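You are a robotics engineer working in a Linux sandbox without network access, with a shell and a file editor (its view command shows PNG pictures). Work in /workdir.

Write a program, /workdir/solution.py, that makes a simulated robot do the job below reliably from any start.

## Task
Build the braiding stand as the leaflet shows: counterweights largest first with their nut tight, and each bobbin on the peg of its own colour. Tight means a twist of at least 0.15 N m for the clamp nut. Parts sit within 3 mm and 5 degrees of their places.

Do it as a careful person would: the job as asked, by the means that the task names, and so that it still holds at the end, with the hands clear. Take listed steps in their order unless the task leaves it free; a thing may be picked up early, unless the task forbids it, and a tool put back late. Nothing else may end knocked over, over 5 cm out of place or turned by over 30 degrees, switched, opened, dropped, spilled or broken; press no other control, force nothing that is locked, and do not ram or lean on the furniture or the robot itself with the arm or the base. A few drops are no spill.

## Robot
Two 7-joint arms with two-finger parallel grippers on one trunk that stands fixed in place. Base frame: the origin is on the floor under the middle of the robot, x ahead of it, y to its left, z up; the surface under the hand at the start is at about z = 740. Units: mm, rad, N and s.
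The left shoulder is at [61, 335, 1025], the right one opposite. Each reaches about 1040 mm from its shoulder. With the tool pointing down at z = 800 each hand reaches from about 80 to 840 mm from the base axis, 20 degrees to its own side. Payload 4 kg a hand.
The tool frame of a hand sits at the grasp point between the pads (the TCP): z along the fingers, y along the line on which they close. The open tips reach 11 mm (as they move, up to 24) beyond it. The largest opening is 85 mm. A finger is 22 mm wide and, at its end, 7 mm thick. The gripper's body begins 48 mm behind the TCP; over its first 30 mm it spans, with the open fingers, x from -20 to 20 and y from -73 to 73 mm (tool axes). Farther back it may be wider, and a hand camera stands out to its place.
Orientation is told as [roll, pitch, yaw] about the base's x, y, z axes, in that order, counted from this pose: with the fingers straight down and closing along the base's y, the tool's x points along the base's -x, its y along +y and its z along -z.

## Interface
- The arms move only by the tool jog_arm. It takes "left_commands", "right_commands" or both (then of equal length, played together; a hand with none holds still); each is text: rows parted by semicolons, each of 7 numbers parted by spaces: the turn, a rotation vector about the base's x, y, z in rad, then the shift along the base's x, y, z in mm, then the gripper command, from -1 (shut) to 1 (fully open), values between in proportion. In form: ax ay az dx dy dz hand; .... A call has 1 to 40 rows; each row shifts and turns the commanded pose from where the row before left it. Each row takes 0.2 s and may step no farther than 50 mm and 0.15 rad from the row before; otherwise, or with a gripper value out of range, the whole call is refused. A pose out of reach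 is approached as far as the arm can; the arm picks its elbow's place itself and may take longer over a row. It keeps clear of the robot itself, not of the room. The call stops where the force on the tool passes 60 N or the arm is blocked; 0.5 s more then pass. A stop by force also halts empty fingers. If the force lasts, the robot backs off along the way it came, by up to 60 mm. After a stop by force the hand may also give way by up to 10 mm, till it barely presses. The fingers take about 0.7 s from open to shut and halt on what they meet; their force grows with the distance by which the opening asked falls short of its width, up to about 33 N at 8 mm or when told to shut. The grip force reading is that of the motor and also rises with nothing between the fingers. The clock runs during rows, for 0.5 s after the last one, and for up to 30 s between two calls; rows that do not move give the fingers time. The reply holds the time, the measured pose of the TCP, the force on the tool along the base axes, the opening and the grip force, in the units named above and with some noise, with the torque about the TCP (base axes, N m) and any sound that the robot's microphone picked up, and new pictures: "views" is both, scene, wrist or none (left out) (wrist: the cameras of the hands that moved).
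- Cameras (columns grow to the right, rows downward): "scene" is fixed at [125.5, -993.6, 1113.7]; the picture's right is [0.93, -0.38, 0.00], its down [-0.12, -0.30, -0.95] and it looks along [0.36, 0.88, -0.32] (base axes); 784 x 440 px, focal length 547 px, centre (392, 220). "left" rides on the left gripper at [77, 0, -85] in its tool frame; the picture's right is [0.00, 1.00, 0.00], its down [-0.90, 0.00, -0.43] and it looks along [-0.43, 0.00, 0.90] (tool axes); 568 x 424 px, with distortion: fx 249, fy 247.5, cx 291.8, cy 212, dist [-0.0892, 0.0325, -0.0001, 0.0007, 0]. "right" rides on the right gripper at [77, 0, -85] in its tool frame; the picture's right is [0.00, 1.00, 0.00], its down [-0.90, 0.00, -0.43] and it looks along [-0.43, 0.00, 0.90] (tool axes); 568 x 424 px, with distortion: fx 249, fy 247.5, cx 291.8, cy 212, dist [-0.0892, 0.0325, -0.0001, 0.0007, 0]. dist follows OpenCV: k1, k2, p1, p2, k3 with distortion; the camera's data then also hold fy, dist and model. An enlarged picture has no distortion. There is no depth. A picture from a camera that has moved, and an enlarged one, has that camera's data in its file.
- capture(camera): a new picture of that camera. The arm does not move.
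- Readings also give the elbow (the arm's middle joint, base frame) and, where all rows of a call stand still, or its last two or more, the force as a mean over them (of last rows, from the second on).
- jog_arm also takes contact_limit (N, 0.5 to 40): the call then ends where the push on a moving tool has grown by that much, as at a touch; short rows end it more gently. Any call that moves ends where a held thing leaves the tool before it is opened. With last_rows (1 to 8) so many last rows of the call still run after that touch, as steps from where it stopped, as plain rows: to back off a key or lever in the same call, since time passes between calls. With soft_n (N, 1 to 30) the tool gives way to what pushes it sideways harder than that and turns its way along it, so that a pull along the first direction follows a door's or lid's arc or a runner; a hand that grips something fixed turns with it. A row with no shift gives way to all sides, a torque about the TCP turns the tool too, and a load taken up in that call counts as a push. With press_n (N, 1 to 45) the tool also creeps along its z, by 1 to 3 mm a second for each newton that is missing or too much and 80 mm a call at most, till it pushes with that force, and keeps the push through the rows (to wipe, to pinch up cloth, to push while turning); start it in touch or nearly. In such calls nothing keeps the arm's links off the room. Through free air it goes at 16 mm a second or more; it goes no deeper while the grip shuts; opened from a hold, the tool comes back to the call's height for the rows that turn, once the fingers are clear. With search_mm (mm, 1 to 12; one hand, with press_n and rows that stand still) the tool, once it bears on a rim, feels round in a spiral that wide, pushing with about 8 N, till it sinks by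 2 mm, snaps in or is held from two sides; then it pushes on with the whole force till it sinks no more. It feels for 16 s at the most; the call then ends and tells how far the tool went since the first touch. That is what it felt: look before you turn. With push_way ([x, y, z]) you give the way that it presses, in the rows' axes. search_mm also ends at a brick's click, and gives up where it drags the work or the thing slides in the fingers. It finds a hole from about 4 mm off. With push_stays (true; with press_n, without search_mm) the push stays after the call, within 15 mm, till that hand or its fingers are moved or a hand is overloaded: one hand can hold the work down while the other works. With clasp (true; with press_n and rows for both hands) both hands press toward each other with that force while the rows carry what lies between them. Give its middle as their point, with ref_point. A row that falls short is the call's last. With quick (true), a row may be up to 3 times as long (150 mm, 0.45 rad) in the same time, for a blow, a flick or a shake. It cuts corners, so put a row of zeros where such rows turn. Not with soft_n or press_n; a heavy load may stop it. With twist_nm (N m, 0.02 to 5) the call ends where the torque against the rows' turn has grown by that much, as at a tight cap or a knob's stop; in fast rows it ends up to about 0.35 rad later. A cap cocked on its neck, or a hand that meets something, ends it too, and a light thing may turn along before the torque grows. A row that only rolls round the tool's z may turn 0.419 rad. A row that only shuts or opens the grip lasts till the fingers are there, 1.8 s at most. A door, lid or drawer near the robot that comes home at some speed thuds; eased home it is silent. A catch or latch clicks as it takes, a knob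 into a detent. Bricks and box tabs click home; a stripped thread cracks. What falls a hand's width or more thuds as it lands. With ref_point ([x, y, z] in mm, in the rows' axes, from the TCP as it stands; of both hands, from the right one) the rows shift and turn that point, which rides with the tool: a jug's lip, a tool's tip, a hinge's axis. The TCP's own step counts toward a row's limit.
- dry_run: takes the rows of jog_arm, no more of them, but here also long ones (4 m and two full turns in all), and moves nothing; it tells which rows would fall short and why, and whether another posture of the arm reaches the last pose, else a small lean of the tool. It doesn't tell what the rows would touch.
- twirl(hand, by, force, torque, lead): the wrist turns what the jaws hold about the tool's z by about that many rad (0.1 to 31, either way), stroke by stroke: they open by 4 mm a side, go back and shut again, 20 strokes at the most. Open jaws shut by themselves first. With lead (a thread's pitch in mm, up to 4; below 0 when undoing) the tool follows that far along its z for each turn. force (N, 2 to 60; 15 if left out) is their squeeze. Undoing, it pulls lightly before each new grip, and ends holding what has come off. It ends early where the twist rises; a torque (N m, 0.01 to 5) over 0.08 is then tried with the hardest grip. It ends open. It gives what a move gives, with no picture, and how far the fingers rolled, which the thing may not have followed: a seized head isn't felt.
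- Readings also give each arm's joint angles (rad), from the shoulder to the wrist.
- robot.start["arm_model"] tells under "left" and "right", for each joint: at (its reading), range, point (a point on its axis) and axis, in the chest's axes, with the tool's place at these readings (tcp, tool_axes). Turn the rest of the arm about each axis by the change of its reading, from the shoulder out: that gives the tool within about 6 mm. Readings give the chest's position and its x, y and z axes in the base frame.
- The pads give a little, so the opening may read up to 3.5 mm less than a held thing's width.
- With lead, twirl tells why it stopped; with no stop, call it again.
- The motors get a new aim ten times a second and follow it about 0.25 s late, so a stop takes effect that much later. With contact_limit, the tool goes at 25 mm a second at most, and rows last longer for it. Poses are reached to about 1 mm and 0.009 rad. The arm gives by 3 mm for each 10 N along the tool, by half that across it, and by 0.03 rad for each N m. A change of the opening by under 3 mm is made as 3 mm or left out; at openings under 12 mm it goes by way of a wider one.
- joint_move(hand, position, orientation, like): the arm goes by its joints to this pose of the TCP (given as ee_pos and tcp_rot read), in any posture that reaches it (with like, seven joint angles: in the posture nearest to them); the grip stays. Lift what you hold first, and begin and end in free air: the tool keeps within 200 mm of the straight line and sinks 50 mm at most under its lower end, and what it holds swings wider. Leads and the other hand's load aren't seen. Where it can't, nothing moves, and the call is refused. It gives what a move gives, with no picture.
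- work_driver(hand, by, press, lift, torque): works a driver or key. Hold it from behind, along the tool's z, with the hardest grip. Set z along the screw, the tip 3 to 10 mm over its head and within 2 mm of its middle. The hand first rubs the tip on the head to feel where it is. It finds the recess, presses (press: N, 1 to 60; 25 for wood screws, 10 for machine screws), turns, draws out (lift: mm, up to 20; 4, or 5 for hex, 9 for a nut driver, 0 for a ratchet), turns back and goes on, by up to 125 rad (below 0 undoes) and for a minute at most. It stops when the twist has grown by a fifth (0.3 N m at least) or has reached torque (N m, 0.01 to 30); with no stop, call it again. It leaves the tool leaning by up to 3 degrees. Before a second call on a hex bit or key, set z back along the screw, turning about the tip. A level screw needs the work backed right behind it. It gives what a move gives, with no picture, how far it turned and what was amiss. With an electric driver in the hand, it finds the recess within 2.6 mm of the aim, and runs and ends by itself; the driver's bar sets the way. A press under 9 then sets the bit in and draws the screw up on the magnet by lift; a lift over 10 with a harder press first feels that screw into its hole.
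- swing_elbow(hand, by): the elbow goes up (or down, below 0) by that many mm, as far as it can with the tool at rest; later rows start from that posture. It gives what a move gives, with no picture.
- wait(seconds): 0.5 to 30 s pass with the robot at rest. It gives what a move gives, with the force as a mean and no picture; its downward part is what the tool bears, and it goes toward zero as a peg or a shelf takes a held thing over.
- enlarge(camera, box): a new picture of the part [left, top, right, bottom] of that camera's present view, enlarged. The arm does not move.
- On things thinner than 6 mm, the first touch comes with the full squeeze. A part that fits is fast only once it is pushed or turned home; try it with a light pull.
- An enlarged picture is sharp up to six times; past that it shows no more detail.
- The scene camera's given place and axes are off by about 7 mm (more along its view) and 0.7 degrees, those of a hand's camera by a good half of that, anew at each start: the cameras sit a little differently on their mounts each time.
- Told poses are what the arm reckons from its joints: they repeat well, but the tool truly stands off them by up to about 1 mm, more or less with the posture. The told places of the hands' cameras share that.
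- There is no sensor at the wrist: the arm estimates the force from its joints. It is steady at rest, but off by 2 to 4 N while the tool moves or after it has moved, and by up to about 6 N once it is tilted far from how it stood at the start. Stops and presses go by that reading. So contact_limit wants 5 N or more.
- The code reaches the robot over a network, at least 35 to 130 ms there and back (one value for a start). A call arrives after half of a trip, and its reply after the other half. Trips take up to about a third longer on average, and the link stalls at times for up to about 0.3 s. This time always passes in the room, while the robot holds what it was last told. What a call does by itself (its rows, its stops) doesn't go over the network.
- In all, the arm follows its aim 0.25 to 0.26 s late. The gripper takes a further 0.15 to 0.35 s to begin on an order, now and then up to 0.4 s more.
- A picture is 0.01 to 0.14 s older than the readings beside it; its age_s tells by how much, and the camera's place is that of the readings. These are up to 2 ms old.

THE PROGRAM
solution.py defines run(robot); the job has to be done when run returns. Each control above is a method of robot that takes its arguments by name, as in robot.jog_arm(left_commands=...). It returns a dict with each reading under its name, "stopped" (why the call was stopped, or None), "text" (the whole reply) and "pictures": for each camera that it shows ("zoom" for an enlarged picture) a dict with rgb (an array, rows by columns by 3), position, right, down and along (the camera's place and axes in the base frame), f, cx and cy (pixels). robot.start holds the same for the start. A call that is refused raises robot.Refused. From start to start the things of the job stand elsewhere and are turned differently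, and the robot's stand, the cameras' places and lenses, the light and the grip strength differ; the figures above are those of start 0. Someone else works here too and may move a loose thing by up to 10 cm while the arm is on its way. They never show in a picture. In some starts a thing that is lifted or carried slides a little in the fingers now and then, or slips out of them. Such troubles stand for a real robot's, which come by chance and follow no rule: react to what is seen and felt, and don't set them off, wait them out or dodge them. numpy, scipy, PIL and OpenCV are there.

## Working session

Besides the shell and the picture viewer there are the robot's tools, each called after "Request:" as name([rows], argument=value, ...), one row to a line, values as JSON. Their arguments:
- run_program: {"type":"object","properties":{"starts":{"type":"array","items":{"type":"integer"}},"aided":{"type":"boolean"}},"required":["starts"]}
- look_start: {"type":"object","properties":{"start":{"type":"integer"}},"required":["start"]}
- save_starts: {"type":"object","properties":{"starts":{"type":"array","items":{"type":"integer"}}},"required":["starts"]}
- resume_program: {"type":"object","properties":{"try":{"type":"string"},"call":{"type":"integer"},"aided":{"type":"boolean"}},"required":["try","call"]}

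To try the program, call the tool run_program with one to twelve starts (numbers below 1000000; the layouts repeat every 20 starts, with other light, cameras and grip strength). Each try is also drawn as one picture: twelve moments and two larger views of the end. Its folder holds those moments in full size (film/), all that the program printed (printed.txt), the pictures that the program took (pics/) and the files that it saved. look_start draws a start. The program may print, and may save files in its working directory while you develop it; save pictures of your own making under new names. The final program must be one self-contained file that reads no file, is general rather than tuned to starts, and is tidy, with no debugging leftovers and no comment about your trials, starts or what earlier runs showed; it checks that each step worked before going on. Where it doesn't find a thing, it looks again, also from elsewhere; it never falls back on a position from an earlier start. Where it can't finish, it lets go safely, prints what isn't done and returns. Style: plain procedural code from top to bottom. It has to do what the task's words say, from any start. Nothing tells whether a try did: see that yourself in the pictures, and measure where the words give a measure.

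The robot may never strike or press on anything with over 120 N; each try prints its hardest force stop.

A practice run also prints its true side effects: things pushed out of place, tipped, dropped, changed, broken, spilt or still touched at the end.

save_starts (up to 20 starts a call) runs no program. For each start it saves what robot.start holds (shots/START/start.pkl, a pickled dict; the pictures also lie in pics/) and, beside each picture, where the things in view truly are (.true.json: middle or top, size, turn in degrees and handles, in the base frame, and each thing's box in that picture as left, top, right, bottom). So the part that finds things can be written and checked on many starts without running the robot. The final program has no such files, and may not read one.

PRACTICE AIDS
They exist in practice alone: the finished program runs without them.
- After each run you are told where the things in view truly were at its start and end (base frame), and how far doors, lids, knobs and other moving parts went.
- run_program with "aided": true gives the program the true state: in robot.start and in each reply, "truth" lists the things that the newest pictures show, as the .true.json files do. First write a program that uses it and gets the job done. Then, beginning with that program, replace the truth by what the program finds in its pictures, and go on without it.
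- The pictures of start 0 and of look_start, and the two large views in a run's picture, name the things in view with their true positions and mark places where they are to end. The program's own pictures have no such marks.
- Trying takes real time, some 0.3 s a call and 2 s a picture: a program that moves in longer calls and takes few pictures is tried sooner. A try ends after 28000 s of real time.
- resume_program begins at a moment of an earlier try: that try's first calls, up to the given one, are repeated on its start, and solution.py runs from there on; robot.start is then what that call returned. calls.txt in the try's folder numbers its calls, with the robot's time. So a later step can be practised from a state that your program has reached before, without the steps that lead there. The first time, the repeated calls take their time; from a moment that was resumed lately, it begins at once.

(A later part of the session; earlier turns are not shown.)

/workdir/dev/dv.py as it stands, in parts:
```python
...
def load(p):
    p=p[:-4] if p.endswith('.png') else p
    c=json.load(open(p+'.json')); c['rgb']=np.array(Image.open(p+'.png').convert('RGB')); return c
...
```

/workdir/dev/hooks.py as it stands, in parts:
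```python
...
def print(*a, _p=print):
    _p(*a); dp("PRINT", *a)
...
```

```bash
cd /workdir; cat dev/p5_skills.py
```

```text
# ---------------------------------------------------------------- taking a part
def measure_loose(view, thing):
    """Measures an upright loose thing in a close picture; tells whether it is there."""
    kind = thing["kind"]
    turn = {"top": (90, 3), "nut": (15, 5), "rail": (6, 3)}.get(kind, (0, 1))
    reach = 16.5 if kind == "top" else 7.5
    stages = [([reach, reach, 0, 0, 0, 0], [1.5] * 6), ([1.5, 1.5, 0, 0, 0, turn[0]], [1.5] * 5 + [turn[1]]),
              ([1, 1, 0, 0, 0, turn[0] and 2], [0.5] * 5 + [1])]
    lean = 1.0 if kind == "leg" else 0.03
    foot, axes, on_edge = fit_part(view, kind, thing["at"], turn_z(thing["yaw"]), stages, [3, 3, 0.03, lean, lean, 5])
    if on_edge < 0.55:
        return False
    middle = foot + (165 if kind == "leg" else 0) * axes[:, 2]
    thing.update(at=np.array([*middle[:2], thing["at"][2]]), yaw=bearing(axes[:, 0]))
    return True


def approach(robot, job):
    """Brings a hand over the part and measures it there, again if it has moved; returns the plan and the part."""
    for _ in range(7):
        plan, thing = plan_step(job, loose_part(robot, job))
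        hand = plan["hand"]
        make_room(robot, hand)
        view = look_from(robot, hand, raised(plan["pick"], LOOK_HEIGHT), [plan["pick"]])
        WORLD["last seen"] = thing["at"]
        if thing["lean"]:
            return plan, thing
        note_sightings(view)
        if not any(other is thing and step["label"] == job["label"] for step, other in share_out()):
            continue
        if not measure_loose(view, thing):
            forget(thing)
            continue
        plan = plan_move(thing, plan["goal"], [hand])
        if plan and (abs(plan["pick"] - pose_now(hand)) < [25, 25, np.inf, 25, 9]).all():
            return plan, thing
    raise Trouble(f"the {job['name']} is not where it seemed to be")


def line_up(robot, hand, point, place, tolerance):
    """Shifts the tool till a point that rides with it is at a place, correcting what the joints leave over."""
    for gain in (1, 0.8, 0.6, 0.6, 0.5):
        position, axes = tool_now(hand)
        miss = place - position - axes @ point
        if np.hypot(*miss[:2]) < tolerance and abs(miss[2]) < 1.2:
            return
        if shift(robot, hand, gain * miss)["stopped"]:
            raise Trouble(f"the {hand} hand is blocked")


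def pick_up(robot, job):
    """Grips the part for a step and lifts it; returns the plan for it."""
    plan, thing = approach(robot, job)
    hand, kind, pose = plan["hand"], job["kind"], plan["pick"]
    ARM[hand]["gap"] = open_gap(kind)
    above = raised(pose, min(LOOK_HEIGHT, 2 * RADIUS[kind] + 8 if thing["lean"] else HEIGHT[kind] - plan["grasp"]["height"] + 28))
    move(robot, hand, [above], step=25.0)
    line_up(robot, hand, np.zeros(3), above[:3], 0.8)
    move(robot, hand, [pose], step=5.0, contact_limit=10)
    gap = set_gap(robot, hand, 0.0, "wrist")
    forget(thing)
    if not -4.5 < gap - grip_width(kind) < 3:
        raise Trouble(f"the fingers shut to {gap:.1f} mm on the {job['name']}")
    position, axes = tool_now(hand)
    foot = (thing["at"] - position) @ axes
    foot[1] = -plan["grasp"]["offset"][1]
    ARM[hand]["held"] = {"kind": kind, "foot": foot, "axes": axes.T @ axes_of(thing), "height": plan["grasp"]["height"]}
    learn_grip(picture_of(WORLD["reply"], hand))
    move(robot, hand, [raised(pose, 30)], step=8.0)
    return plan


# ---------------------------------------------------------------- putting a part in its place
def held_part(hand):
    position, axes = tool_now(hand)
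    held = ARM[hand]["held"]
    return held["kind"], position + axes @ held["foot"], axes @ held["axes"]


def fit_held(view, foot, axes, stages, free=True):
    """Fits the held part in a picture; the guess and the result are in the tool's frame."""
    held, (position, tool) = ARM[view["hand"]]["held"], view["tool"]
    kind, give = held["kind"], 5 if free else 0.03
    spread = [5, 2, give, give, give, 3] if kind == "top" else [5, 1, give, 0.1, give, 1 if kind == "rail" else 10]
    foot, axes, on_edge = fit_part(view, kind, position + tool @ foot, tool @ axes, stages, spread, held["height"])
    return (foot - position) @ tool, tool.T @ axes, on_edge


def learn_grip(view):
    """Notes where the part sits in the fingers, and how it looks there, while it still stands where it stood."""
    held = ARM[view["hand"]]["held"]
    turn = {"nut": 15, "top": 4.5, "rail": 3}.get(held["kind"], 0)
    stages = [([3, 0, 0, 0, 0, turn], [0.5] * 5 + [1.5])]
    foot, axes, on_edge = fit_held(view, held["foot"], held["axes"], stages, False)
    if on_edge > 0.45:
        held.update(foot=foot, axes=axes)
    held["looks"] = fit_held(view, held["foot"], held["axes"], [([0] * 6, [1] * 6)])


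def measure_held(view):
    """Compares the part in the fingers with how it looked before, and notes how it has slid."""
    held = ARM[view["hand"]]["held"]
    foot, axes, on_edge = held["looks"]
    now = fit_held(view, foot, axes, [([0] * 6, [1] * 6)])
    turn = np.degrees(Rotation.from_matrix(now[1] @ axes.T).as_rotvec())
    ray = foot + held["height"] * axes[:, 2] - CAMERA_AT
    across = np.linalg.norm(np.cross(now[0] + held["height"] * now[1][:, 2] - CAMERA_AT, ray)) / np.linalg.norm(ray)
    held["check"] = (across, turn, now[2], on_edge)
    if now[2] > on_edge - 0.2 and across < 0.6 and abs(turn[1]) < (1.2 if held["kind"] == "leg" else 3):
        return True
    wide = fit_held(view, foot, axes, [([6, 0, 12, 0, 16, 0], [1.5] * 4 + [2] * 2), ([1, 0, 1, 0, 1.5, 0], [0.5] * 6)])
    now = max(now, wide, key=lambda fit: fit[2])
    if now[2] > 0.45:
        turn = now[1] @ axes.T
        held.update(foot=now[0] + turn @ (held["foot"] - foot), axes=turn @ held["axes"], looks=now)
    return now[2] > 0.45


def holding_pose(hand, goal, near):
    """The tool's pose, with a yaw near the given one, that has the held part upright with its foot at the goal."""
    held = ARM[hand]["held"]
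    tilt = np.degrees(np.arctan2(held["axes"][0, 2], -held["axes"][2, 2]))
    yaw = near[3]
    if held["kind"] in ("rail", "top"):
        yaw += wrap(goal["yaw"] - bearing(tool_axes(yaw, tilt) @ held["axes"][:, 0]), 180)
    return np.array([*(goal["at"] - tool_axes(yaw, tilt) @ held["foot"]), yaw, tilt])


def lower(robot, hand, level):
    """Lowers the held part toward a level till it meets something; returns how far above the level its foot ends."""
    shift(robot, hand, (level - 4 - held_part(hand)[1][2]) * UP, 3.0, contact_limit=7)
    return held_part(hand)[1][2] - level


def insert(robot, hand, job, near):
    """Lines the held part up over its seat and slides it home, feeling for the way where it catches."""
    seat, entry = seat_of(job), job["entry"]
    allowed = entry - 3.0 if job["kind"] == "nut" else 2.0
    spacing = 1.0 if job["kind"] == "leg" else 1.6
    offsets = sorted(itertools.product(range(-4, 5), range(-2, 3)), key=lambda pair: np.hypot(pair[0], 1.6 * pair[1]))
    move(robot, hand, [raised(holding_pose(hand, seat, near), entry + 6)], step=10.0)
    for ahead, aside in offsets[:25 if job["kind"] == "leg" else 11]:
        aim = seat["at"] + turn_z(near[3]) @ [spacing * ahead, spacing * aside, entry + 3]
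        line_up(robot, hand, ARM[hand]["held"]["foot"], aim, 0.35)
        left = lower(robot, hand, seat["at"][2])
        for width in (2, 3):
            if allowed < left < entry - 3:
                play(robot, hand, [np.zeros(6)] * 2, press_n=8, search_mm=width, push_way=[0, 0, -1])
                left = lower(robot, hand, seat["at"][2])
        if left < allowed:
            return
        shift(robot, hand, (entry + 3 - left) * UP, 8.0)
    raise Trouble(f"the {job['name']} stops {left:.1f} mm above its seat")


def let_go(robot, hand, rise):
    """Opens the fingers a little and draws the hand up; returns the picture from there."""
    kind = ARM[hand]["held"]["kind"]
    ARM[hand]["held"] = None
    set_gap(robot, hand, open_gap(kind) - 3)
    return picture_of(move(robot, hand, [raised(pose_now(hand), rise)], step=15.0, rest=2, views="wrist"), hand)


def tighten(robot, hand):
    """Runs the nut down its thread till it is tight."""
    turned = 0.0
    for _ in range(6):
        reply = noted(robot.twirl(hand=hand, by=31, force=15, torque=0.25, lead=1.0))
        turned += abs(reply.get("fingers rolled", 0))
        if reply["stopped"]:
            break
    if "torque asked for" not in str(reply["stopped"]):
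        raise Trouble(f"the nut does not get tight after {turned:.0f} rad: {reply['stopped']}")


def set_down(robot, label, hand, goal, pose):
    """Stands or lays the held part on the table."""
    travel(robot, hand, raised(pose, goal["entry"]), [pose])
    shift(robot, hand, -(goal["entry"] + 3) * UP, 4.0, contact_limit=7)
    WORLD["last seen"] = goal["at"]
    if not goal["lean"]:
        WORLD["loose"].append({**goal, "score": 1.0, "sharpness": 0.0, "votes": {label: 2.0}, "set down": True})
    let_go(robot, hand, LOOK_HEIGHT)


def is_seated(view, job):
    """Whether a picture shows the part on its seat."""
    seat = seat_of(job)
    stages = [([1.5, 1.5, 0, 0, 0, 15 * (job["kind"] == "nut")], [0.75] * 5 + [3])]
    foot, _, on_edge = fit_part(view, job["kind"], seat["at"], axes_of(seat), stages, [2, 2, 0.03, 0.5, 0.5, 3])
    return on_edge > 0.45 and apart(foot, seat["at"]) < 2.5


def put_in(robot, job, plan):
    """Takes the held part to its seat and leaves it there."""
    hand, seat = plan["hand"], plan["goal"]
    view = look_from(robot, hand, raised(holding_pose(hand, seat, plan["put"]), seat["entry"] + HOVER), [plan["put"]])
    if not measure_held(view):
        raise Trouble(f"the {job['name']} sits askew in the fingers")
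    refit_base(view, held_part(hand))
    insert(robot, hand, job, plan["put"])
    if job["kind"] == "nut":
        tighten(robot, hand)
    view = let_go(robot, hand, max(seat["entry"] * (job["kind"] != "rail"), 35) + HOVER)
    is_seated(view, job)


# ---------------------------------------------------------------- the job
def free_hands(robot, job):
    """After a mishap: sets down what a hand holds, and draws the hands up out of the things."""
    for hand in SIDE:
        held = ARM[hand]["held"]
        if held is not None:
            if apart(held_part(hand)[1], WORLD["base"]) < BASE_RADIUS:
                rise = seat_of(job)["at"][2] + job["entry"] + HOVER - held_part(hand)[1][2]
                shift(robot, hand, max(rise, 0) * UP, 8.0)
            goal = table_goals(held["kind"], 0.0, 0.0, obstacles())[0]
            yaw = middle_yaw(hand, goal["at"])
            set_down(robot, job["label"], hand, goal, holding_pose(hand, goal, [0, 0, 0, yaw]))
        elif pose_now(hand)[2] < HOME[hand][2] - 30:
            set_gap(robot, hand, open_gap(job["kind"]))
            shift(robot, hand, 50 * UP, 15.0)


def begin(robot):
    WORLD.update(reply=robot.start, table=TABLE, base=None, leaflet=None, loose=[], built=[], jobs=list_jobs())
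    for hand in SIDE:
        ARM[hand] = {"mount": np.zeros(6), "calibrated": False, "gap": 85.0, "held": None}
    survey(robot)


def build(robot):
    tries = 0
    while WORLD["jobs"] and tries < 4:
        job, tries = WORLD["jobs"][0], tries + 1
        try:
            plan = pick_up(robot, job)
            if plan["goal"]["seated"]:
                put_in(robot, job, plan)
                WORLD["built"].append(WORLD["jobs"].pop(0))
                tries = 0
            else:
                set_down(robot, job["label"], plan["hand"], plan["goal"], plan["put"])
        except Trouble as trouble:
            print(f"{job['name']}: {trouble}")
            free_hands(robot, job)


def run(robot):
    begin(robot)
    build(robot)
    for hand in sorted(SIDE, key=lambda hand: abs(pose_now(hand)[1])):
        park(robot, hand)
```

```bash
cd /workdir/runs; for s in 47 51 52; do echo "=== $s"; grep -n -m1 -B14 -A6 "PRINT.*mm short: the" 018_start$s/dev.txt | cut -c1-260; done
```

```text
=== 47
=== 51
=== 52
```

```bash
cd /workdir/runs; for s in 47 51 52; do echo "=== $s"; grep -n "PRINT" 018_start$s/dev.txt | cut -c1-200 | head -8; done; grep -n -m1 -B14 -A3 "PRINT.*5[0-9] mm short" 018_start47/dev.txt | cut -c1-260
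```

```text
=== 47
484:[284 t768] PRINT orange bobbin: the left arm stopped 57 mm short: stopped in row 6 (left hand): the force on the tool passed its limit at 68 N (the readings are from after the stop); the commanded
557:[338 t862] PRINT orange bobbin: the orange bobbin is not in sight
619:[386 t936] PRINT orange bobbin: the orange bobbin is not in sight
681:[434 t1009] PRINT orange bobbin: the orange bobbin is not in sight
685:[436 t1011] PRINT left: ['orange bobbin', 'blue bobbin', 'pink bobbin'] calls 436 cpu 155
=== 51
444:[261 t747] PRINT red bobbin: the left arm stopped 56 mm short: stopped in row 34 (left hand): the force on the tool passed its limit at 68 N (the readings are from after the stop); the commanded p
679:[366 t1087] PRINT red bobbin: the red bobbin stops 18.8 mm above its seat
852:[445 t1224] PRINT orange bobbin: the left arm stopped 56 mm short: stopped in row 38 (left hand): the force on the tool passed its limit at 70 N (the readings are from after the stop); the command
880:[459 t1263] PRINT orange bobbin: the left arm stopped 54 mm short: stopped in row 24 (left hand): the force on the tool passed its limit at 71 N (the readings are from after the stop); the command
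908:[473 t1301] PRINT orange bobbin: the left arm stopped 56 mm short: stopped in row 23 (left hand): the force on the tool passed its limit at 70 N (the readings are from after the stop); the command
936:[487 t1340] PRINT orange bobbin: the left arm stopped 56 mm short: stopped in row 24 (left hand): the force on the tool passed its limit at 67 N (the readings are from after the stop); the command
950:[495 t1359] PRINT left: ['orange bobbin', 'blue bobbin', 'pink bobbin'] calls 495 cpu 154
=== 52
434:[251 t711] PRINT red bobbin: the left arm stopped 57 mm short: stopped in row 35 (left hand): the force on the tool passed its limit at 66 N (the readings are from after the stop); the commanded p
462:[265 t755] PRINT red bobbin: the left arm stopped 58 mm short: stopped in row 32 (left hand): the force on the tool passed its limit at 71 N (the readings are from after the stop); the commanded p
490:[279 t794] PRINT red bobbin: the left arm stopped 56 mm short: stopped in row 31 (left hand): the force on the tool passed its limit at 68 N (the readings are from after the stop); the commanded p
518:[293 t838] PRINT red bobbin: the left arm stopped 57 mm short: stopped in row 31 (left hand): the force on the tool passed its limit at 69 N (the readings are from after the stop); the commanded p
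532:[301 t856] PRINT left: ['red bobbin', 'orange bobbin', 'blue bobbin'] calls 301 cpu 128
470-[275 t734]     jog_arm r 9  [ 491.3 -499.9 1085. ] F [-1.1  0.4 -0.7] gap 85.3 q [-0.3  0.4  0.1  1.3 -0.   1.5  0.1] 
471-[275 t742] route 1 [834.1] cpu 0.0
472-[277 t742]     jog_arm l 9  [610.  324.7 834.5] F [ 0.2 -1.  -1.5] gap 85.3 q [-0.1  0.9 -0.   1.1 -0.   1.3 -0.3] 
473-[277 t745] fit bobbin foot [606.9 323.1 740. ] d [-0.6  1.1 -0. ] rot [-0. -0. -0.] edge 0.97 cpu 0.2
474-[278 t745]     jog_arm l 1  [608.4 323.1 812.5] F [ 0.2 -1.3 -0.6] gap 50.4 q [-0.1  1.  -0.   1.1 -0.   1.3 -0.3] 
475-[279 t748]     jog_arm l 9 {'contact_limit': 10} [608.2 324.3 768.7] F [ 0.4 -0.2 -0.2] gap 50.4 q [-0.1  1.  -0.   1.1 -0.   1.2 -0.3] 
476-[280 t751]     jog_arm l 1  [608.2 324.3 769. ] F [0.3 0.  0.2] gap 35.7 q [-0.1  1.  -0.   1.2 -0.   1.2 -0.3] 
477-[280 t753] fit bobbin foot [607.1 324.  740. ] d [-0.5 -0.1 -0. ] rot [-0. -0.  0.] edge 0.62 cpu 0.2
478-[280 t753] fit bobbin foot [606.2 323.6 739.5] d [ 1.   0.  -0.5] rot [ 0.  -1.3  0.4] edge 0.95 cpu 0.1
479-[281 t753]     jog_arm l 4  [608.6 324.3 799.9] F [ 0.5 -0.5 -2.5] gap 34.9 q [-0.1  1.  -0.   1.1 -0.   1.3 -0.3] 
480-[281 t754] route 5 [ 824.9 1033.2 1033.2  858.2  833.2] cpu 3.8
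481-[283 t754]     jog_arm l 40  [ 460.  -153.9  909.9] F [-1.3 12.  13.1] gap 34.9 q [ 0.9  1.1 -0.4  0.6  0.5  1.7  0.7] 
482-[284 t767]     jog_arm l 7  [ 463.9 -173.8  889.9] F [-3.9  7.6  4.6] gap 34.4 q [ 0.9  1.1 -0.4  0.5  0.5  1.7  0.7] stopped in row 6 (left hand): the force on the tool passed its limit at 68 N (the readings are from after the stop)
483-[284 t767]       text: stops so far: 1, the hardest at 68 N
484:[284 t768] PRINT orange bobbin: the left arm stopped 57 mm short: stopped in row 6 (left hand): the force on the tool passed its limit at 68 N (the readings are from after the stop); the commanded pose is now the measured one
485-[285 t768]     jog_arm l 2  [ 464.1 -173.7  890. ] F [-3.5  7.2  4.4] gap 34.4 q [ 0.9  1.1 -0.4  0.5  0.5  1.7  0.7] 
486-[285 t768]       text: stops so far: 1, the hardest at 68 N
487-[285 t769] route 5 [ 915. 1030. 1030.  824.  799.] cpu 2.0
```

```bash
cd /workdir/runs; for s in 47 51 52; do echo "=== $s"; grep "calibrate\|plan \(red\|orange\)" 018_start$s/dev.txt | cut -c1-200 | head -8;  grep -m1 -B6 "PRINT.*5[0-9] mm short" 018_start$s/dev.txt | cut -c1-200; done; ls 018_start47 | head -30; ls 018_start47/film; python3 - <<E
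import pickle
l=pickle.load(open('/workdir/runs/018_start47/log.pkl','rb'))
r=l[0][2]; print(r.keys())
E
```

```text
=== 47
[17 t52] calibrate left [496.  -86.8 764.   -0.3] [-1.6 -5.8  5.6  3.3 -3.5 -9.6]
[24 t74] calibrate right [495.7 -85.7 764.   -0.3] [ 0.6 -0.6 -0.4 -1.  -3.9 -4.8]
[260 t698] plan red bobbin right -14 [-1.7  0.  29.1] [357.4 123.  769.1 145.  -14. ] [ 533.1 -178.3  793.2   99.6  -14. ] cost 30  cpu 4.3
[273 t734] plan orange bobbin left -14 [-1.7  0.  29.1] [609.6 324.6 769.1 200.  -14. ] [ 457.3 -177.9  793.2   79.5  -14. ] cost 36  cpu 4.7
[290 t784] plan orange bobbin left -14 [-1.7  0.  29.1] [311.   -1.4 769.1 125.  -14. ] [ 457.3 -177.9  793.2   79.5  -14. ] cost 24  cpu 3.6
[280 t753] fit bobbin foot [606.2 323.6 739.5] d [ 1.   0.  -0.5] rot [ 0.  -1.3  0.4] edge 0.95 cpu 0.1
[281 t753]     jog_arm l 4  [608.6 324.3 799.9] F [ 0.5 -0.5 -2.5] gap 34.9 q [-0.1  1.  -0.   1.1 -0.   1.3 -0.3] 
[281 t754] route 5 [ 824.9 1033.2 1033.2  858.2  833.2] cpu 3.8
[283 t754]     jog_arm l 40  [ 460.  -153.9  909.9] F [-1.3 12.  13.1] gap 34.9 q [ 0.9  1.1 -0.4  0.6  0.5  1.7  0.7] 
[284 t767]     jog_arm l 7  [ 463.9 -173.8  889.9] F [-3.9  7.6  4.6] gap 34.4 q [ 0.9  1.1 -0.4  0.5  0.5  1.7  0.7] stopped in row 6 (left hand): the force on the tool passed its limit at 68 N (the 
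[284 t767]       text: stops so far: 1, the hardest at 68 N
[284 t768] PRINT orange bobbin: the left arm stopped 57 mm short: stopped in row 6 (left hand): the force on the tool passed its limit at 68 N (the readings are from after the stop); the commanded pos
=== 51
[17 t53] calibrate left [479.  -56.  764.    7.8] [ 4.1  0.7 -3.5 -1.3  0.5 -0.1]
[24 t75] calibrate right [478.6 -56.5 764.    7.7] [-1.5  0.4 -2.3 -2.1  9.4 10.6]
[253 t716] plan red bobbin left -4 [-0.5  0.  27.8] [492.4 269.8 767.8 155.   -4. ] [ 528.9 -141.3  792.2  137.8   -4. ] cost 41  cpu 5.5
[267 t763] plan red bobbin right -14 [-1.7  0.  29.1] [291.5  19.2 769.1 150.  -14. ] [ 529.1 -142.6  793.4  107.8  -14. ] cost 28  cpu 4.5
[372 t1104] plan red bobbin right -14 [-1.7  0.  29.1] [291.   21.4 769.1 235.  -14. ] [ 529.1 -142.6  793.4  107.8  -14. ] cost 14  cpu 3.9
[435 t1192] plan orange bobbin left -14 [-1.7  0.  29.1] [419.6 270.6 769.1 200.  -14. ] [ 454.2 -152.8  793.4   87.8  -14. ] cost 32  cpu 4.1
[451 t1238] plan orange bobbin left -14 [-1.7  0.  29.1] [291.   18.6 769.1 125.  -14. ] [ 454.2 -152.8  793.4   87.8  -14. ] cost 20  cpu 4.2
[465 t1278] plan orange bobbin left -14 [-1.7  0.  29.1] [291.   18.6 769.1 125.  -14. ] [ 454.2 -152.8  793.4   87.8  -14. ] cost 20  cpu 4.3
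[258 t734] fit bobbin foot [491.3 271.7 740. ] d [-0.1  0.4 -0. ] rot [-0. -0. -0.] edge 0.96 cpu 0.1
[258 t734] fit bobbin foot [490.7 272.  739.7] d [ 0.6 -0.  -0.3] rot [-0.  -0.5 -0.1] edge 0.96 cpu 0.1
[259 t734]     jog_arm l 4  [491.6 272.5 797.8] F [0.1 1.4 0. ] gap 35.1 q [-0.2  0.7 -0.5  1.8  0.4  0.8 -0.1] 
[259 t736] route 5 [822.8 971.8 971.8 856.8 831.8] cpu 3.3
[261 t736]     jog_arm l 35  [ 530.3 -134.4  886.9] F [-4.2  7.   2.8] gap 34.8 q [ 0.6  1.1 -0.5  0.6  0.4  1.6 -0.2] stopped in row 34 (left hand): the force on the tool passed its limit at 68 N (th
[261 t736]       text: stops so far: 1, the hardest at 68 N
[261 t747] PRINT red bobbin: the left arm stopped 56 mm short: stopped in row 34 (left hand): the force on the tool passed its limit at 68 N (the readings are from after the stop); the commanded pose 
=== 52
[17 t52] calibrate left [438.5 -40.5 764.   -2.4] [ 4.  -4.2  1.7  1.7  1.5  2.4]
[24 t73] calibrate right [438.4 -40.2 764.   -2.5] [-0.7 -1.4  3.2  2.  -3.2  4.2]
[243 t680] plan red bobbin left -14 [-1.7  0.  29.1] [327.7 208.3 769.1 190.  -14. ] [ 472.1 -133.9  793.3   97.5  -14. ] cost 32  cpu 4.5
[257 t727] plan red bobbin left -14 [-1.7  0.  29.1] [391.5 159.2 769.1 150.  -14. ] [ 472.1 -133.9  793.3   97.5  -14. ] cost 19  cpu 5.0
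[271 t769] plan red bobbin left -14 [-1.7  0.  29.1] [391.5 159.2 769.1 150.  -14. ] [ 472.1 -133.9  793.3   97.5  -14. ] cost 19  cpu 3.7
[285 t811] plan red bobbin left -14 [-1.7  0.  29.1] [391.5 159.2 769.1 150.  -14. ] [ 472.1 -133.9  793.3   97.5  -14. ] cost 19  cpu 4.1
[248 t698] fit bobbin foot [325.9 211.3 740. ] d [ 0.2 -0.1 -0. ] rot [ 0. -0.  0.] edge 0.77 cpu 0.1
[248 t698] fit bobbin foot [325.5 211.2 740.1] d [0.4 0.  0.1] rot [ 0.  -1.3  0.1] edge 0.88 cpu 0.1
[249 t698]     jog_arm l 4  [327.8 210.2 799.1] F [-1.4 -1.3 -0.6] gap 34.8 q [ 0.3  0.6  0.   2.1 -0.2  0.7 -0.3] 
[249 t700] route 5 [824.1 972.7 972.7 857.7 832.7] cpu 3.4
[251 t700]     jog_arm l 36  [ 474.9 -120.6  888.5] F [-1.2  5.   1.3] gap 34.8 q [ 0.8  1.1 -0.2  0.6  0.3  1.7  0.5] stopped in row 35 (left hand): the force on the tool passed its limit at 66 N (th
[251 t700]       text: stops so far: 1, the hardest at 66 N
[251 t711] PRINT red bobbin: the left arm stopped 57 mm short: stopped in row 35 (left hand): the force on the tool passed its limit at 66 N (the readings are from after the stop); the commanded pose 
calls.txt
dev.txt
film
film.png
fit_026_largestweight.jpg
fit_029_largestweight.jpg
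fit_032_largestweight.jpg
fit_041_largestweight.jpg
fit_043_largeweight.jpg
fit_047_largeweight.jpg
fit_050_largeweight.jpg
fit_059_largeweight.jpg
fit_061_smallweight.jpg
fit_064_smallweight.jpg
fit_067_smallweight.jpg
fit_076_smallweight.jpg
fit_078_smallestweight.jpg
fit_081_smallestweight.jpg
fit_084_smallestweight.jpg
fit_089_smallestweight.jpg
fit_091_nut.jpg
fit_095_nut.jpg
fit_103_nut.jpg
fit_106_nut.jpg
fit_109_nut.jpg
fit_117_nut.jpg
fit_119_leg.jpg
fit_122_leg.jpg
fit_125_leg.jpg
fit_133_leg.jpg
00_0s.png
01_28s.png
02_56s.png
03_94s.png
04_122s.png
05_164s.png
06_216s.png
07_420s.png
08_520s.png
09_649s.png
10_852s.png
11_1011s.png
dict_keys(['stopped', 'text', 't', 'left_ee_pos', 'left_tcp_rot', 'left_wrist_force', 'left_mean force', 'left_ft_torque', 'left_finger_gap', 'left_grasp_force', 'left_joint angles', 'left_elbow', 'right_ee_pos', 'right_tcp_rot', 'right_wrist_force', 'right_mean force', 'right_ft_torque', 'right_finger_gap', 'right_grasp_force', 'right_joint angles', 'right_elbow', "left joints allow a turn about the tool's z of", 'chest position', 'chest axes', 'truth', 'pictures'])
```

```bash
cd /workdir/runs; for s in 41 42 56 50; do echo "=== $s"; grep -m1 -B9 -A1 "PRINT.*short: None" 018_start$s/dev.txt | cut -c1-220; done
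```

```text
=== 41
[362 t972]     jog_arm l 2  [437.3 -58.  954.2] F [-1.1  0.9 -0.1] gap 59.5 q [ 0.6  0.6 -0.4  1.3  0.2  1.2  0. ] 
[363 t974]     jog_arm l 8 {'contact_limit': 7} [437.5 -58.7 946.4] F [ 0.1  0.5 -1.8] gap 59.5 q [ 0.6  0.7 -0.4  1.3  0.3  1.2  0. ] stopped in row 6 (left hand): TOUCH
[363 t975] lowered, left 7.2 foot off [-0.5  0.4  7.2]
[364 t975]     jog_arm l 2 {'press_n': 8, 'search_mm': 2, 'push_way': [0, 0, -1]} [435.4 -58.9 939.5] F [-0.2  1.2  6. ] gap 59.3 q [ 0.6  0.7 -0.4  1.3  0.2  1.2  0. ] 
[364 t975]       text: the left tool went since the first touch: [-1.9, -0.6, 0.0]
[365 t993]     jog_arm l 3 {'contact_limit': 7} [436.1 -60.2 939.6] F [ 0.4  2.  11.9] gap 59.3 q [ 0.6  0.7 -0.4  1.3  0.3  1.2  0. ] 
[365 t994] lowered, left 0.6 foot off [-1.2  2.3  0.6]
[366 t994]     jog_arm l 1  [436.1 -60.3 939.8] F [-0.5  0.7 -0.5] gap 72.0 q [ 0.6  0.7 -0.4  1.3  0.2  1.2  0. ] 
[367 t996]     jog_arm l 6  [435.2 -58.2 980.3] F [-0.6  0.4 -0.3] gap 72.0 q [ 0.6  0.6 -0.4  1.2  0.2  1.3  0. ] 
[367 t998] PRINT top: the left arm stopped 9 mm short: None
[368 t998]     jog_arm l 1  [435.2 -58.2 980.2] F [-0.5  0.3 -0.2] gap 74.9 q [ 0.6  0.6 -0.4  1.2  0.2  1.3  0. ] 
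=== 42
[273 t641]       text: the right tool went since the first touch: [-0.3, 0.9, -2.0]
[274 t658]     jog_arm r 5 {'contact_limit': 7} [550.1 -49.5 931.2] F [-0.4 -0.6  0.1] gap 14.1 q [ 0.5  0.6 -0.   1.3  0.1  1.1 -0.5] stopped in row 4 (right hand): TOUCH
[274 t660] lowered, left 6.8 foot off [-7.  -3.   6.8]
[275 t660]     jog_arm r 2 {'press_n': 8, 'search_mm': 3, 'push_way': [0, 0, -1]} [552.3 -49.  926.3] F [2.3 0.4 8.3] gap 13.4 q [ 0.5  0.7 -0.1  1.3  0.1  1.1 -0.5] 
[275 t660]       text: the right tool went since the first touch: [0.6, 0.2, -4.2]
[276 t677]     jog_arm r 3 {'contact_limit': 7} [554.5 -48.5 925.2] F [ 4.7  1.1 13.9] gap 13.4 q [ 0.5  0.6 -0.1  1.3  0.1  1.1 -0.5] 
[276 t678] lowered, left 0.8 foot off [-14.9  -4.1   0.8]
[277 t678]     jog_arm r 1  [554.5 -48.4 925.2] F [0.4 0.2 1. ] gap 25.0 q [ 0.5  0.6 -0.1  1.3  0.1  1.1 -0.5] 
[278 t680]     jog_arm r 6  [549.2 -49.7 963.6] F [ 0.6 -1.1  1.5] gap 25.0 q [ 0.5  0.6 -0.1  1.3  0.1  1.2 -0.5] 
[278 t681] PRINT leg 3: the right arm stopped 12 mm short: None
[279 t681]     jog_arm r 1  [549.2 -49.7 963.6] F [ 0.5 -1.   1.4] gap 27.5 q [ 0.5  0.6 -0.1  1.3  0.1  1.2 -0.5] 
=== 56
[49 t133]     jog_arm r 2  [614.9  85.4 837.6] F [ 0.4  1.4 -0.3] gap 43.3 q [ 0.6  1.1 -0.1  0.6  0.1  1.4 -1. ] 
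[50 t134]     jog_arm r 17 {'contact_limit': 7} [615.4  85.7 820.5] F [-0.3  1.3  0.6] gap 43.3 q [ 0.6  1.2 -0.1  0.6  0.1  1.4 -1. ] stopped in row 9 (right hand): TOUCH
[50 t136] lowered, left 24.8 foot off [-0.1 -0.4 24.8]
[51 t136]     jog_arm r 2 {'press_n': 8, 'search_mm': 2, 'push_way': [0, 0, -1]} [615.4  85.6 795.1] F [ 3.3 -1.5  6.7] gap 42.8 q [ 0.6  1.2 -0.1  0.6  0.1  1.3 -1. ] 
[51 t136]       text: the right tool went since the first touch: [-0.2, 0.3, -0.8]
[52 t155]     jog_arm r 3 {'contact_limit': 7} [615.5  85.6 795.1] F [-0.1 -3.4 10.7] gap 42.8 q [ 0.6  1.2 -0.1  0.6  0.1  1.3 -1. ] 
[52 t156] lowered, left -0.6 foot off [-0.3 -0.4 -0.6]
[53 t156]     jog_arm r 1  [615.4  85.6 795. ] F [-0.7  0.6  0.6] gap 55.2 q [ 0.6  1.2 -0.1  0.6  0.1  1.3 -1. ] 
[54 t158]     jog_arm r 6  [612.5  87.4 838.8] F [ 0.4 -0.3 -0.3] gap 55.2 q [ 0.6  1.1 -0.1  0.6  0.1  1.4 -1. ] 
[54 t160] PRINT large weight: the right arm stopped 9 mm short: None
[55 t160]     jog_arm r 1  [612.5  87.5 838.8] F [ 0.4 -0.3 -0.3] gap 58.0 q [ 0.6  1.1 -0.1  0.6  0.1  1.4 -1. ] 
=== 50
[124 t486]       text: the right tool went since the first touch: [-1.1, -1.1, -0.4]
[125 t503]     jog_arm r 4 {'contact_limit': 7} [702.9  26.4 924. ] F [-0.5 -1.7 11.9] gap 13.6 q [ 0.5  0.9 -0.1  0.8  0.1  1.1 -0.1] 
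[125 t505] lowered, left 2.5 foot off [-5.9  0.2  2.5]
[126 t505]     jog_arm r 2 {'press_n': 8, 'search_mm': 3, 'push_way': [0, 0, -1]} [705.2  27.2 923.3] F [-1.6 -0.6  5.5] gap 13.6 q [ 0.5  0.9 -0.1  0.8  0.1  1.1 -0.1] 
[126 t505]       text: the right tool went since the first touch: [2.4, 0.7, -0.7]
[127 t522]     jog_arm r 3 {'contact_limit': 7} [705.4  28.  923.3] F [-2.5 -1.2 10.6] gap 13.6 q [ 0.5  0.9 -0.1  0.8  0.1  1.1 -0.1] 
[127 t523] lowered, left 1.7 foot off [-7.8  0.2  1.7]
[128 t523]     jog_arm r 1  [705.4  27.9 923.3] F [-0.9 -1.3 -2.6] gap 24.8 q [ 0.5  0.9 -0.1  0.8  0.1  1.1 -0.1] 
[129 t525]     jog_arm r 6  [704.5  25.8 958.4] F [-0.2 -1.2 -1.1] gap 24.8 q [ 0.5  0.9 -0.1  0.7  0.1  1.2 -0.1] 
[129 t526] PRINT leg 1: the right arm stopped 14 mm short: None
[130 t526]     jog_arm r 1  [704.5  25.8 958.4] F [-0.2 -1.  -1. ] gap 27.6 q [ 0.5  0.9 -0.1  0.7  0.1  1.2 -0.1] 
```

```bash
cd /workdir/runs; grep -h "PRINT" 018_start{41,42,43,46,48,50,56}/dev.txt | cut -c1-150; grep "SLID" 018_*/dev.txt -A1 | cut -c1-200 | grep -v "^--"
```

```text
[367 t998] PRINT top: the left arm stopped 9 mm short: None
[523 t1259] PRINT top: the top is not in sight
[651 t1480] PRINT top: the top is not where it seemed to be
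[779 t1694] PRINT top: the top is not where it seemed to be
[783 t1701] PRINT left: ['top'] calls 783 cpu 332
[81 t190] PRINT smallest weight: the fingers shut to 0.0 mm on the smallest weight
[278 t681] PRINT leg 3: the right arm stopped 12 mm short: None
[465 t1020] PRINT leg 4: the leg 4 is not where it seemed to be
[611 t1283] PRINT leg 4: the leg 4 is not in sight
[707 t1443] PRINT leg 4: the leg 4 is not in sight
[875 t1751] PRINT leg 4: the leg 4 is not where it seemed to be
[879 t1760] PRINT left: ['leg 4', 'rail 1', 'rail 2'] calls 879 cpu 287
[48 t138] PRINT large weight: the large weight has left the fingers
[69 t172] PRINT large weight: the large weight has left the fingers
[119 t252] PRINT large weight: the large weight is not in sight
[167 t323] PRINT large weight: the large weight is not in sight
[169 t326] PRINT left: ['large weight', 'small weight', 'smallest weight'] calls 169 cpu 62
[107 t425] PRINT leg 1: the leg has left the fingers
[209 t620] PRINT purple bobbin: the bobbin has left the fingers
[224 t657] PRINT purple bobbin: the purple bobbin sits askew in the fingers
[362 t908] PRINT teal bobbin: the teal bobbin stops 27.3 mm above its seat
[484 t1181] PRINT left: [] calls 484 cpu 177
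[62 t156] PRINT small weight: the small weight has left the fingers
[344 t889] PRINT green bobbin: the green bobbin sits askew in the fingers
[384 t971] PRINT left: [] calls 384 cpu 136
[129 t526] PRINT leg 1: the right arm stopped 14 mm short: None
[139 t548] PRINT leg 1: the leg 1 sits askew in the fingers
[335 t848] PRINT leg 1: the leg 1 stops 16.3 mm above its seat
[351 t883] PRINT leg 1: the leg 1 sits askew in the fingers
[359 t899] PRINT left: ['leg 1', 'leg 2', 'leg 3'] calls 359 cpu 50
[54 t160] PRINT large weight: the right arm stopped 9 mm short: None
[104 t238] PRINT large weight: the large weight is not in sight
[152 t311] PRINT large weight: the large weight is not in sight
[200 t385] PRINT large weight: the large weight is not in sight
[202 t387] PRINT left: ['large weight', 'small weight', 'smallest weight'] calls 202 cpu 75
018_start41/dev.txt:[261 t764] held True SLID [-4.7  0.3  0.4]
018_start41/dev.txt-[261 t764] heldcheck bobbin across 0.13 turn [-0.  -1.7 -0.1] edge 0.32/0.95 TRUE d [-1.7 -0.3  2.2] tilt 22
018_start43/dev.txt:[66 t167] held True SLID [1.5 0.  7.3]
018_start43/dev.txt-[66 t167] heldcheck large weight across 0.30 turn [-0.  -3.1 -0. ] edge 0.22/0.97 TRUE d [-0.1 -0.5  0.3] tilt 9
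018_start46/dev.txt:[276 t778] held True SLID [4.8 0.1 9.5]
018_start46/dev.txt-[276 t778] heldcheck bobbin across 0.25 turn [-0.1 -1.8 -0.5] edge 0.39/0.77 TRUE d [  6.4   0.1 -14.7] tilt 0
018_start46/dev.txt:[376 t944] held True SLID [-0.1 -0.1  3.8]
018_start46/dev.txt-[376 t944] heldcheck bobbin across 0.61 turn [0.  0.9 0. ] edge 0.47/0.96 TRUE d [0.  0.2 0.3] tilt 0
018_start46/dev.txt:[410 t1031] held True SLID [3.4 0.  8.5]
018_start46/dev.txt-[410 t1031] heldcheck bobbin across 0.58 turn [-0.   3.1 -0. ] edge 0.39/0.96
018_start50/dev.txt:[112 t438] held True SLID [ 1.4  0.  -3.5]
018_start50/dev.txt-[112 t438] heldcheck leg across 0.82 turn [-0.1 -0.7  0.5] edge 0.84/0.86 TRUE d [ 2.5  0.2 -3.2] tilt 0
018_start50/dev.txt:[155 t585] held True SLID [-17.3   1.5   0.8]
018_start50/dev.txt-[155 t585] heldcheck leg across 0.75 turn [ 0.1  0.6 -0.3] edge 0.26/0.86 TRUE d [-1.2 -0.6  5.4] tilt 6
```

```bash
cd /workdir/runs; sed -n '/^\[2[23][0-9] .*STEP leg 3/,/PRINT leg 3/p' 018_start42/dev.txt | cut -c1-190 | grep -v "jog_arm r 2  \|jog_arm r 3  " | head -90; grep -n "STEP leg" 018_start42/dev.txt
```

```text
205:[130 t451] ==== STEP leg 1
234:[147 t480] ==== STEP leg 2
263:[164 t510] ==== STEP leg 3
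413:[280 t684] ==== STEP leg 3
442:[297 t715] ==== STEP leg 4
628:[467 t1025] ==== STEP leg 4
782:[611 t1283] ==== STEP leg 4
884:[707 t1443] ==== STEP leg 4
```

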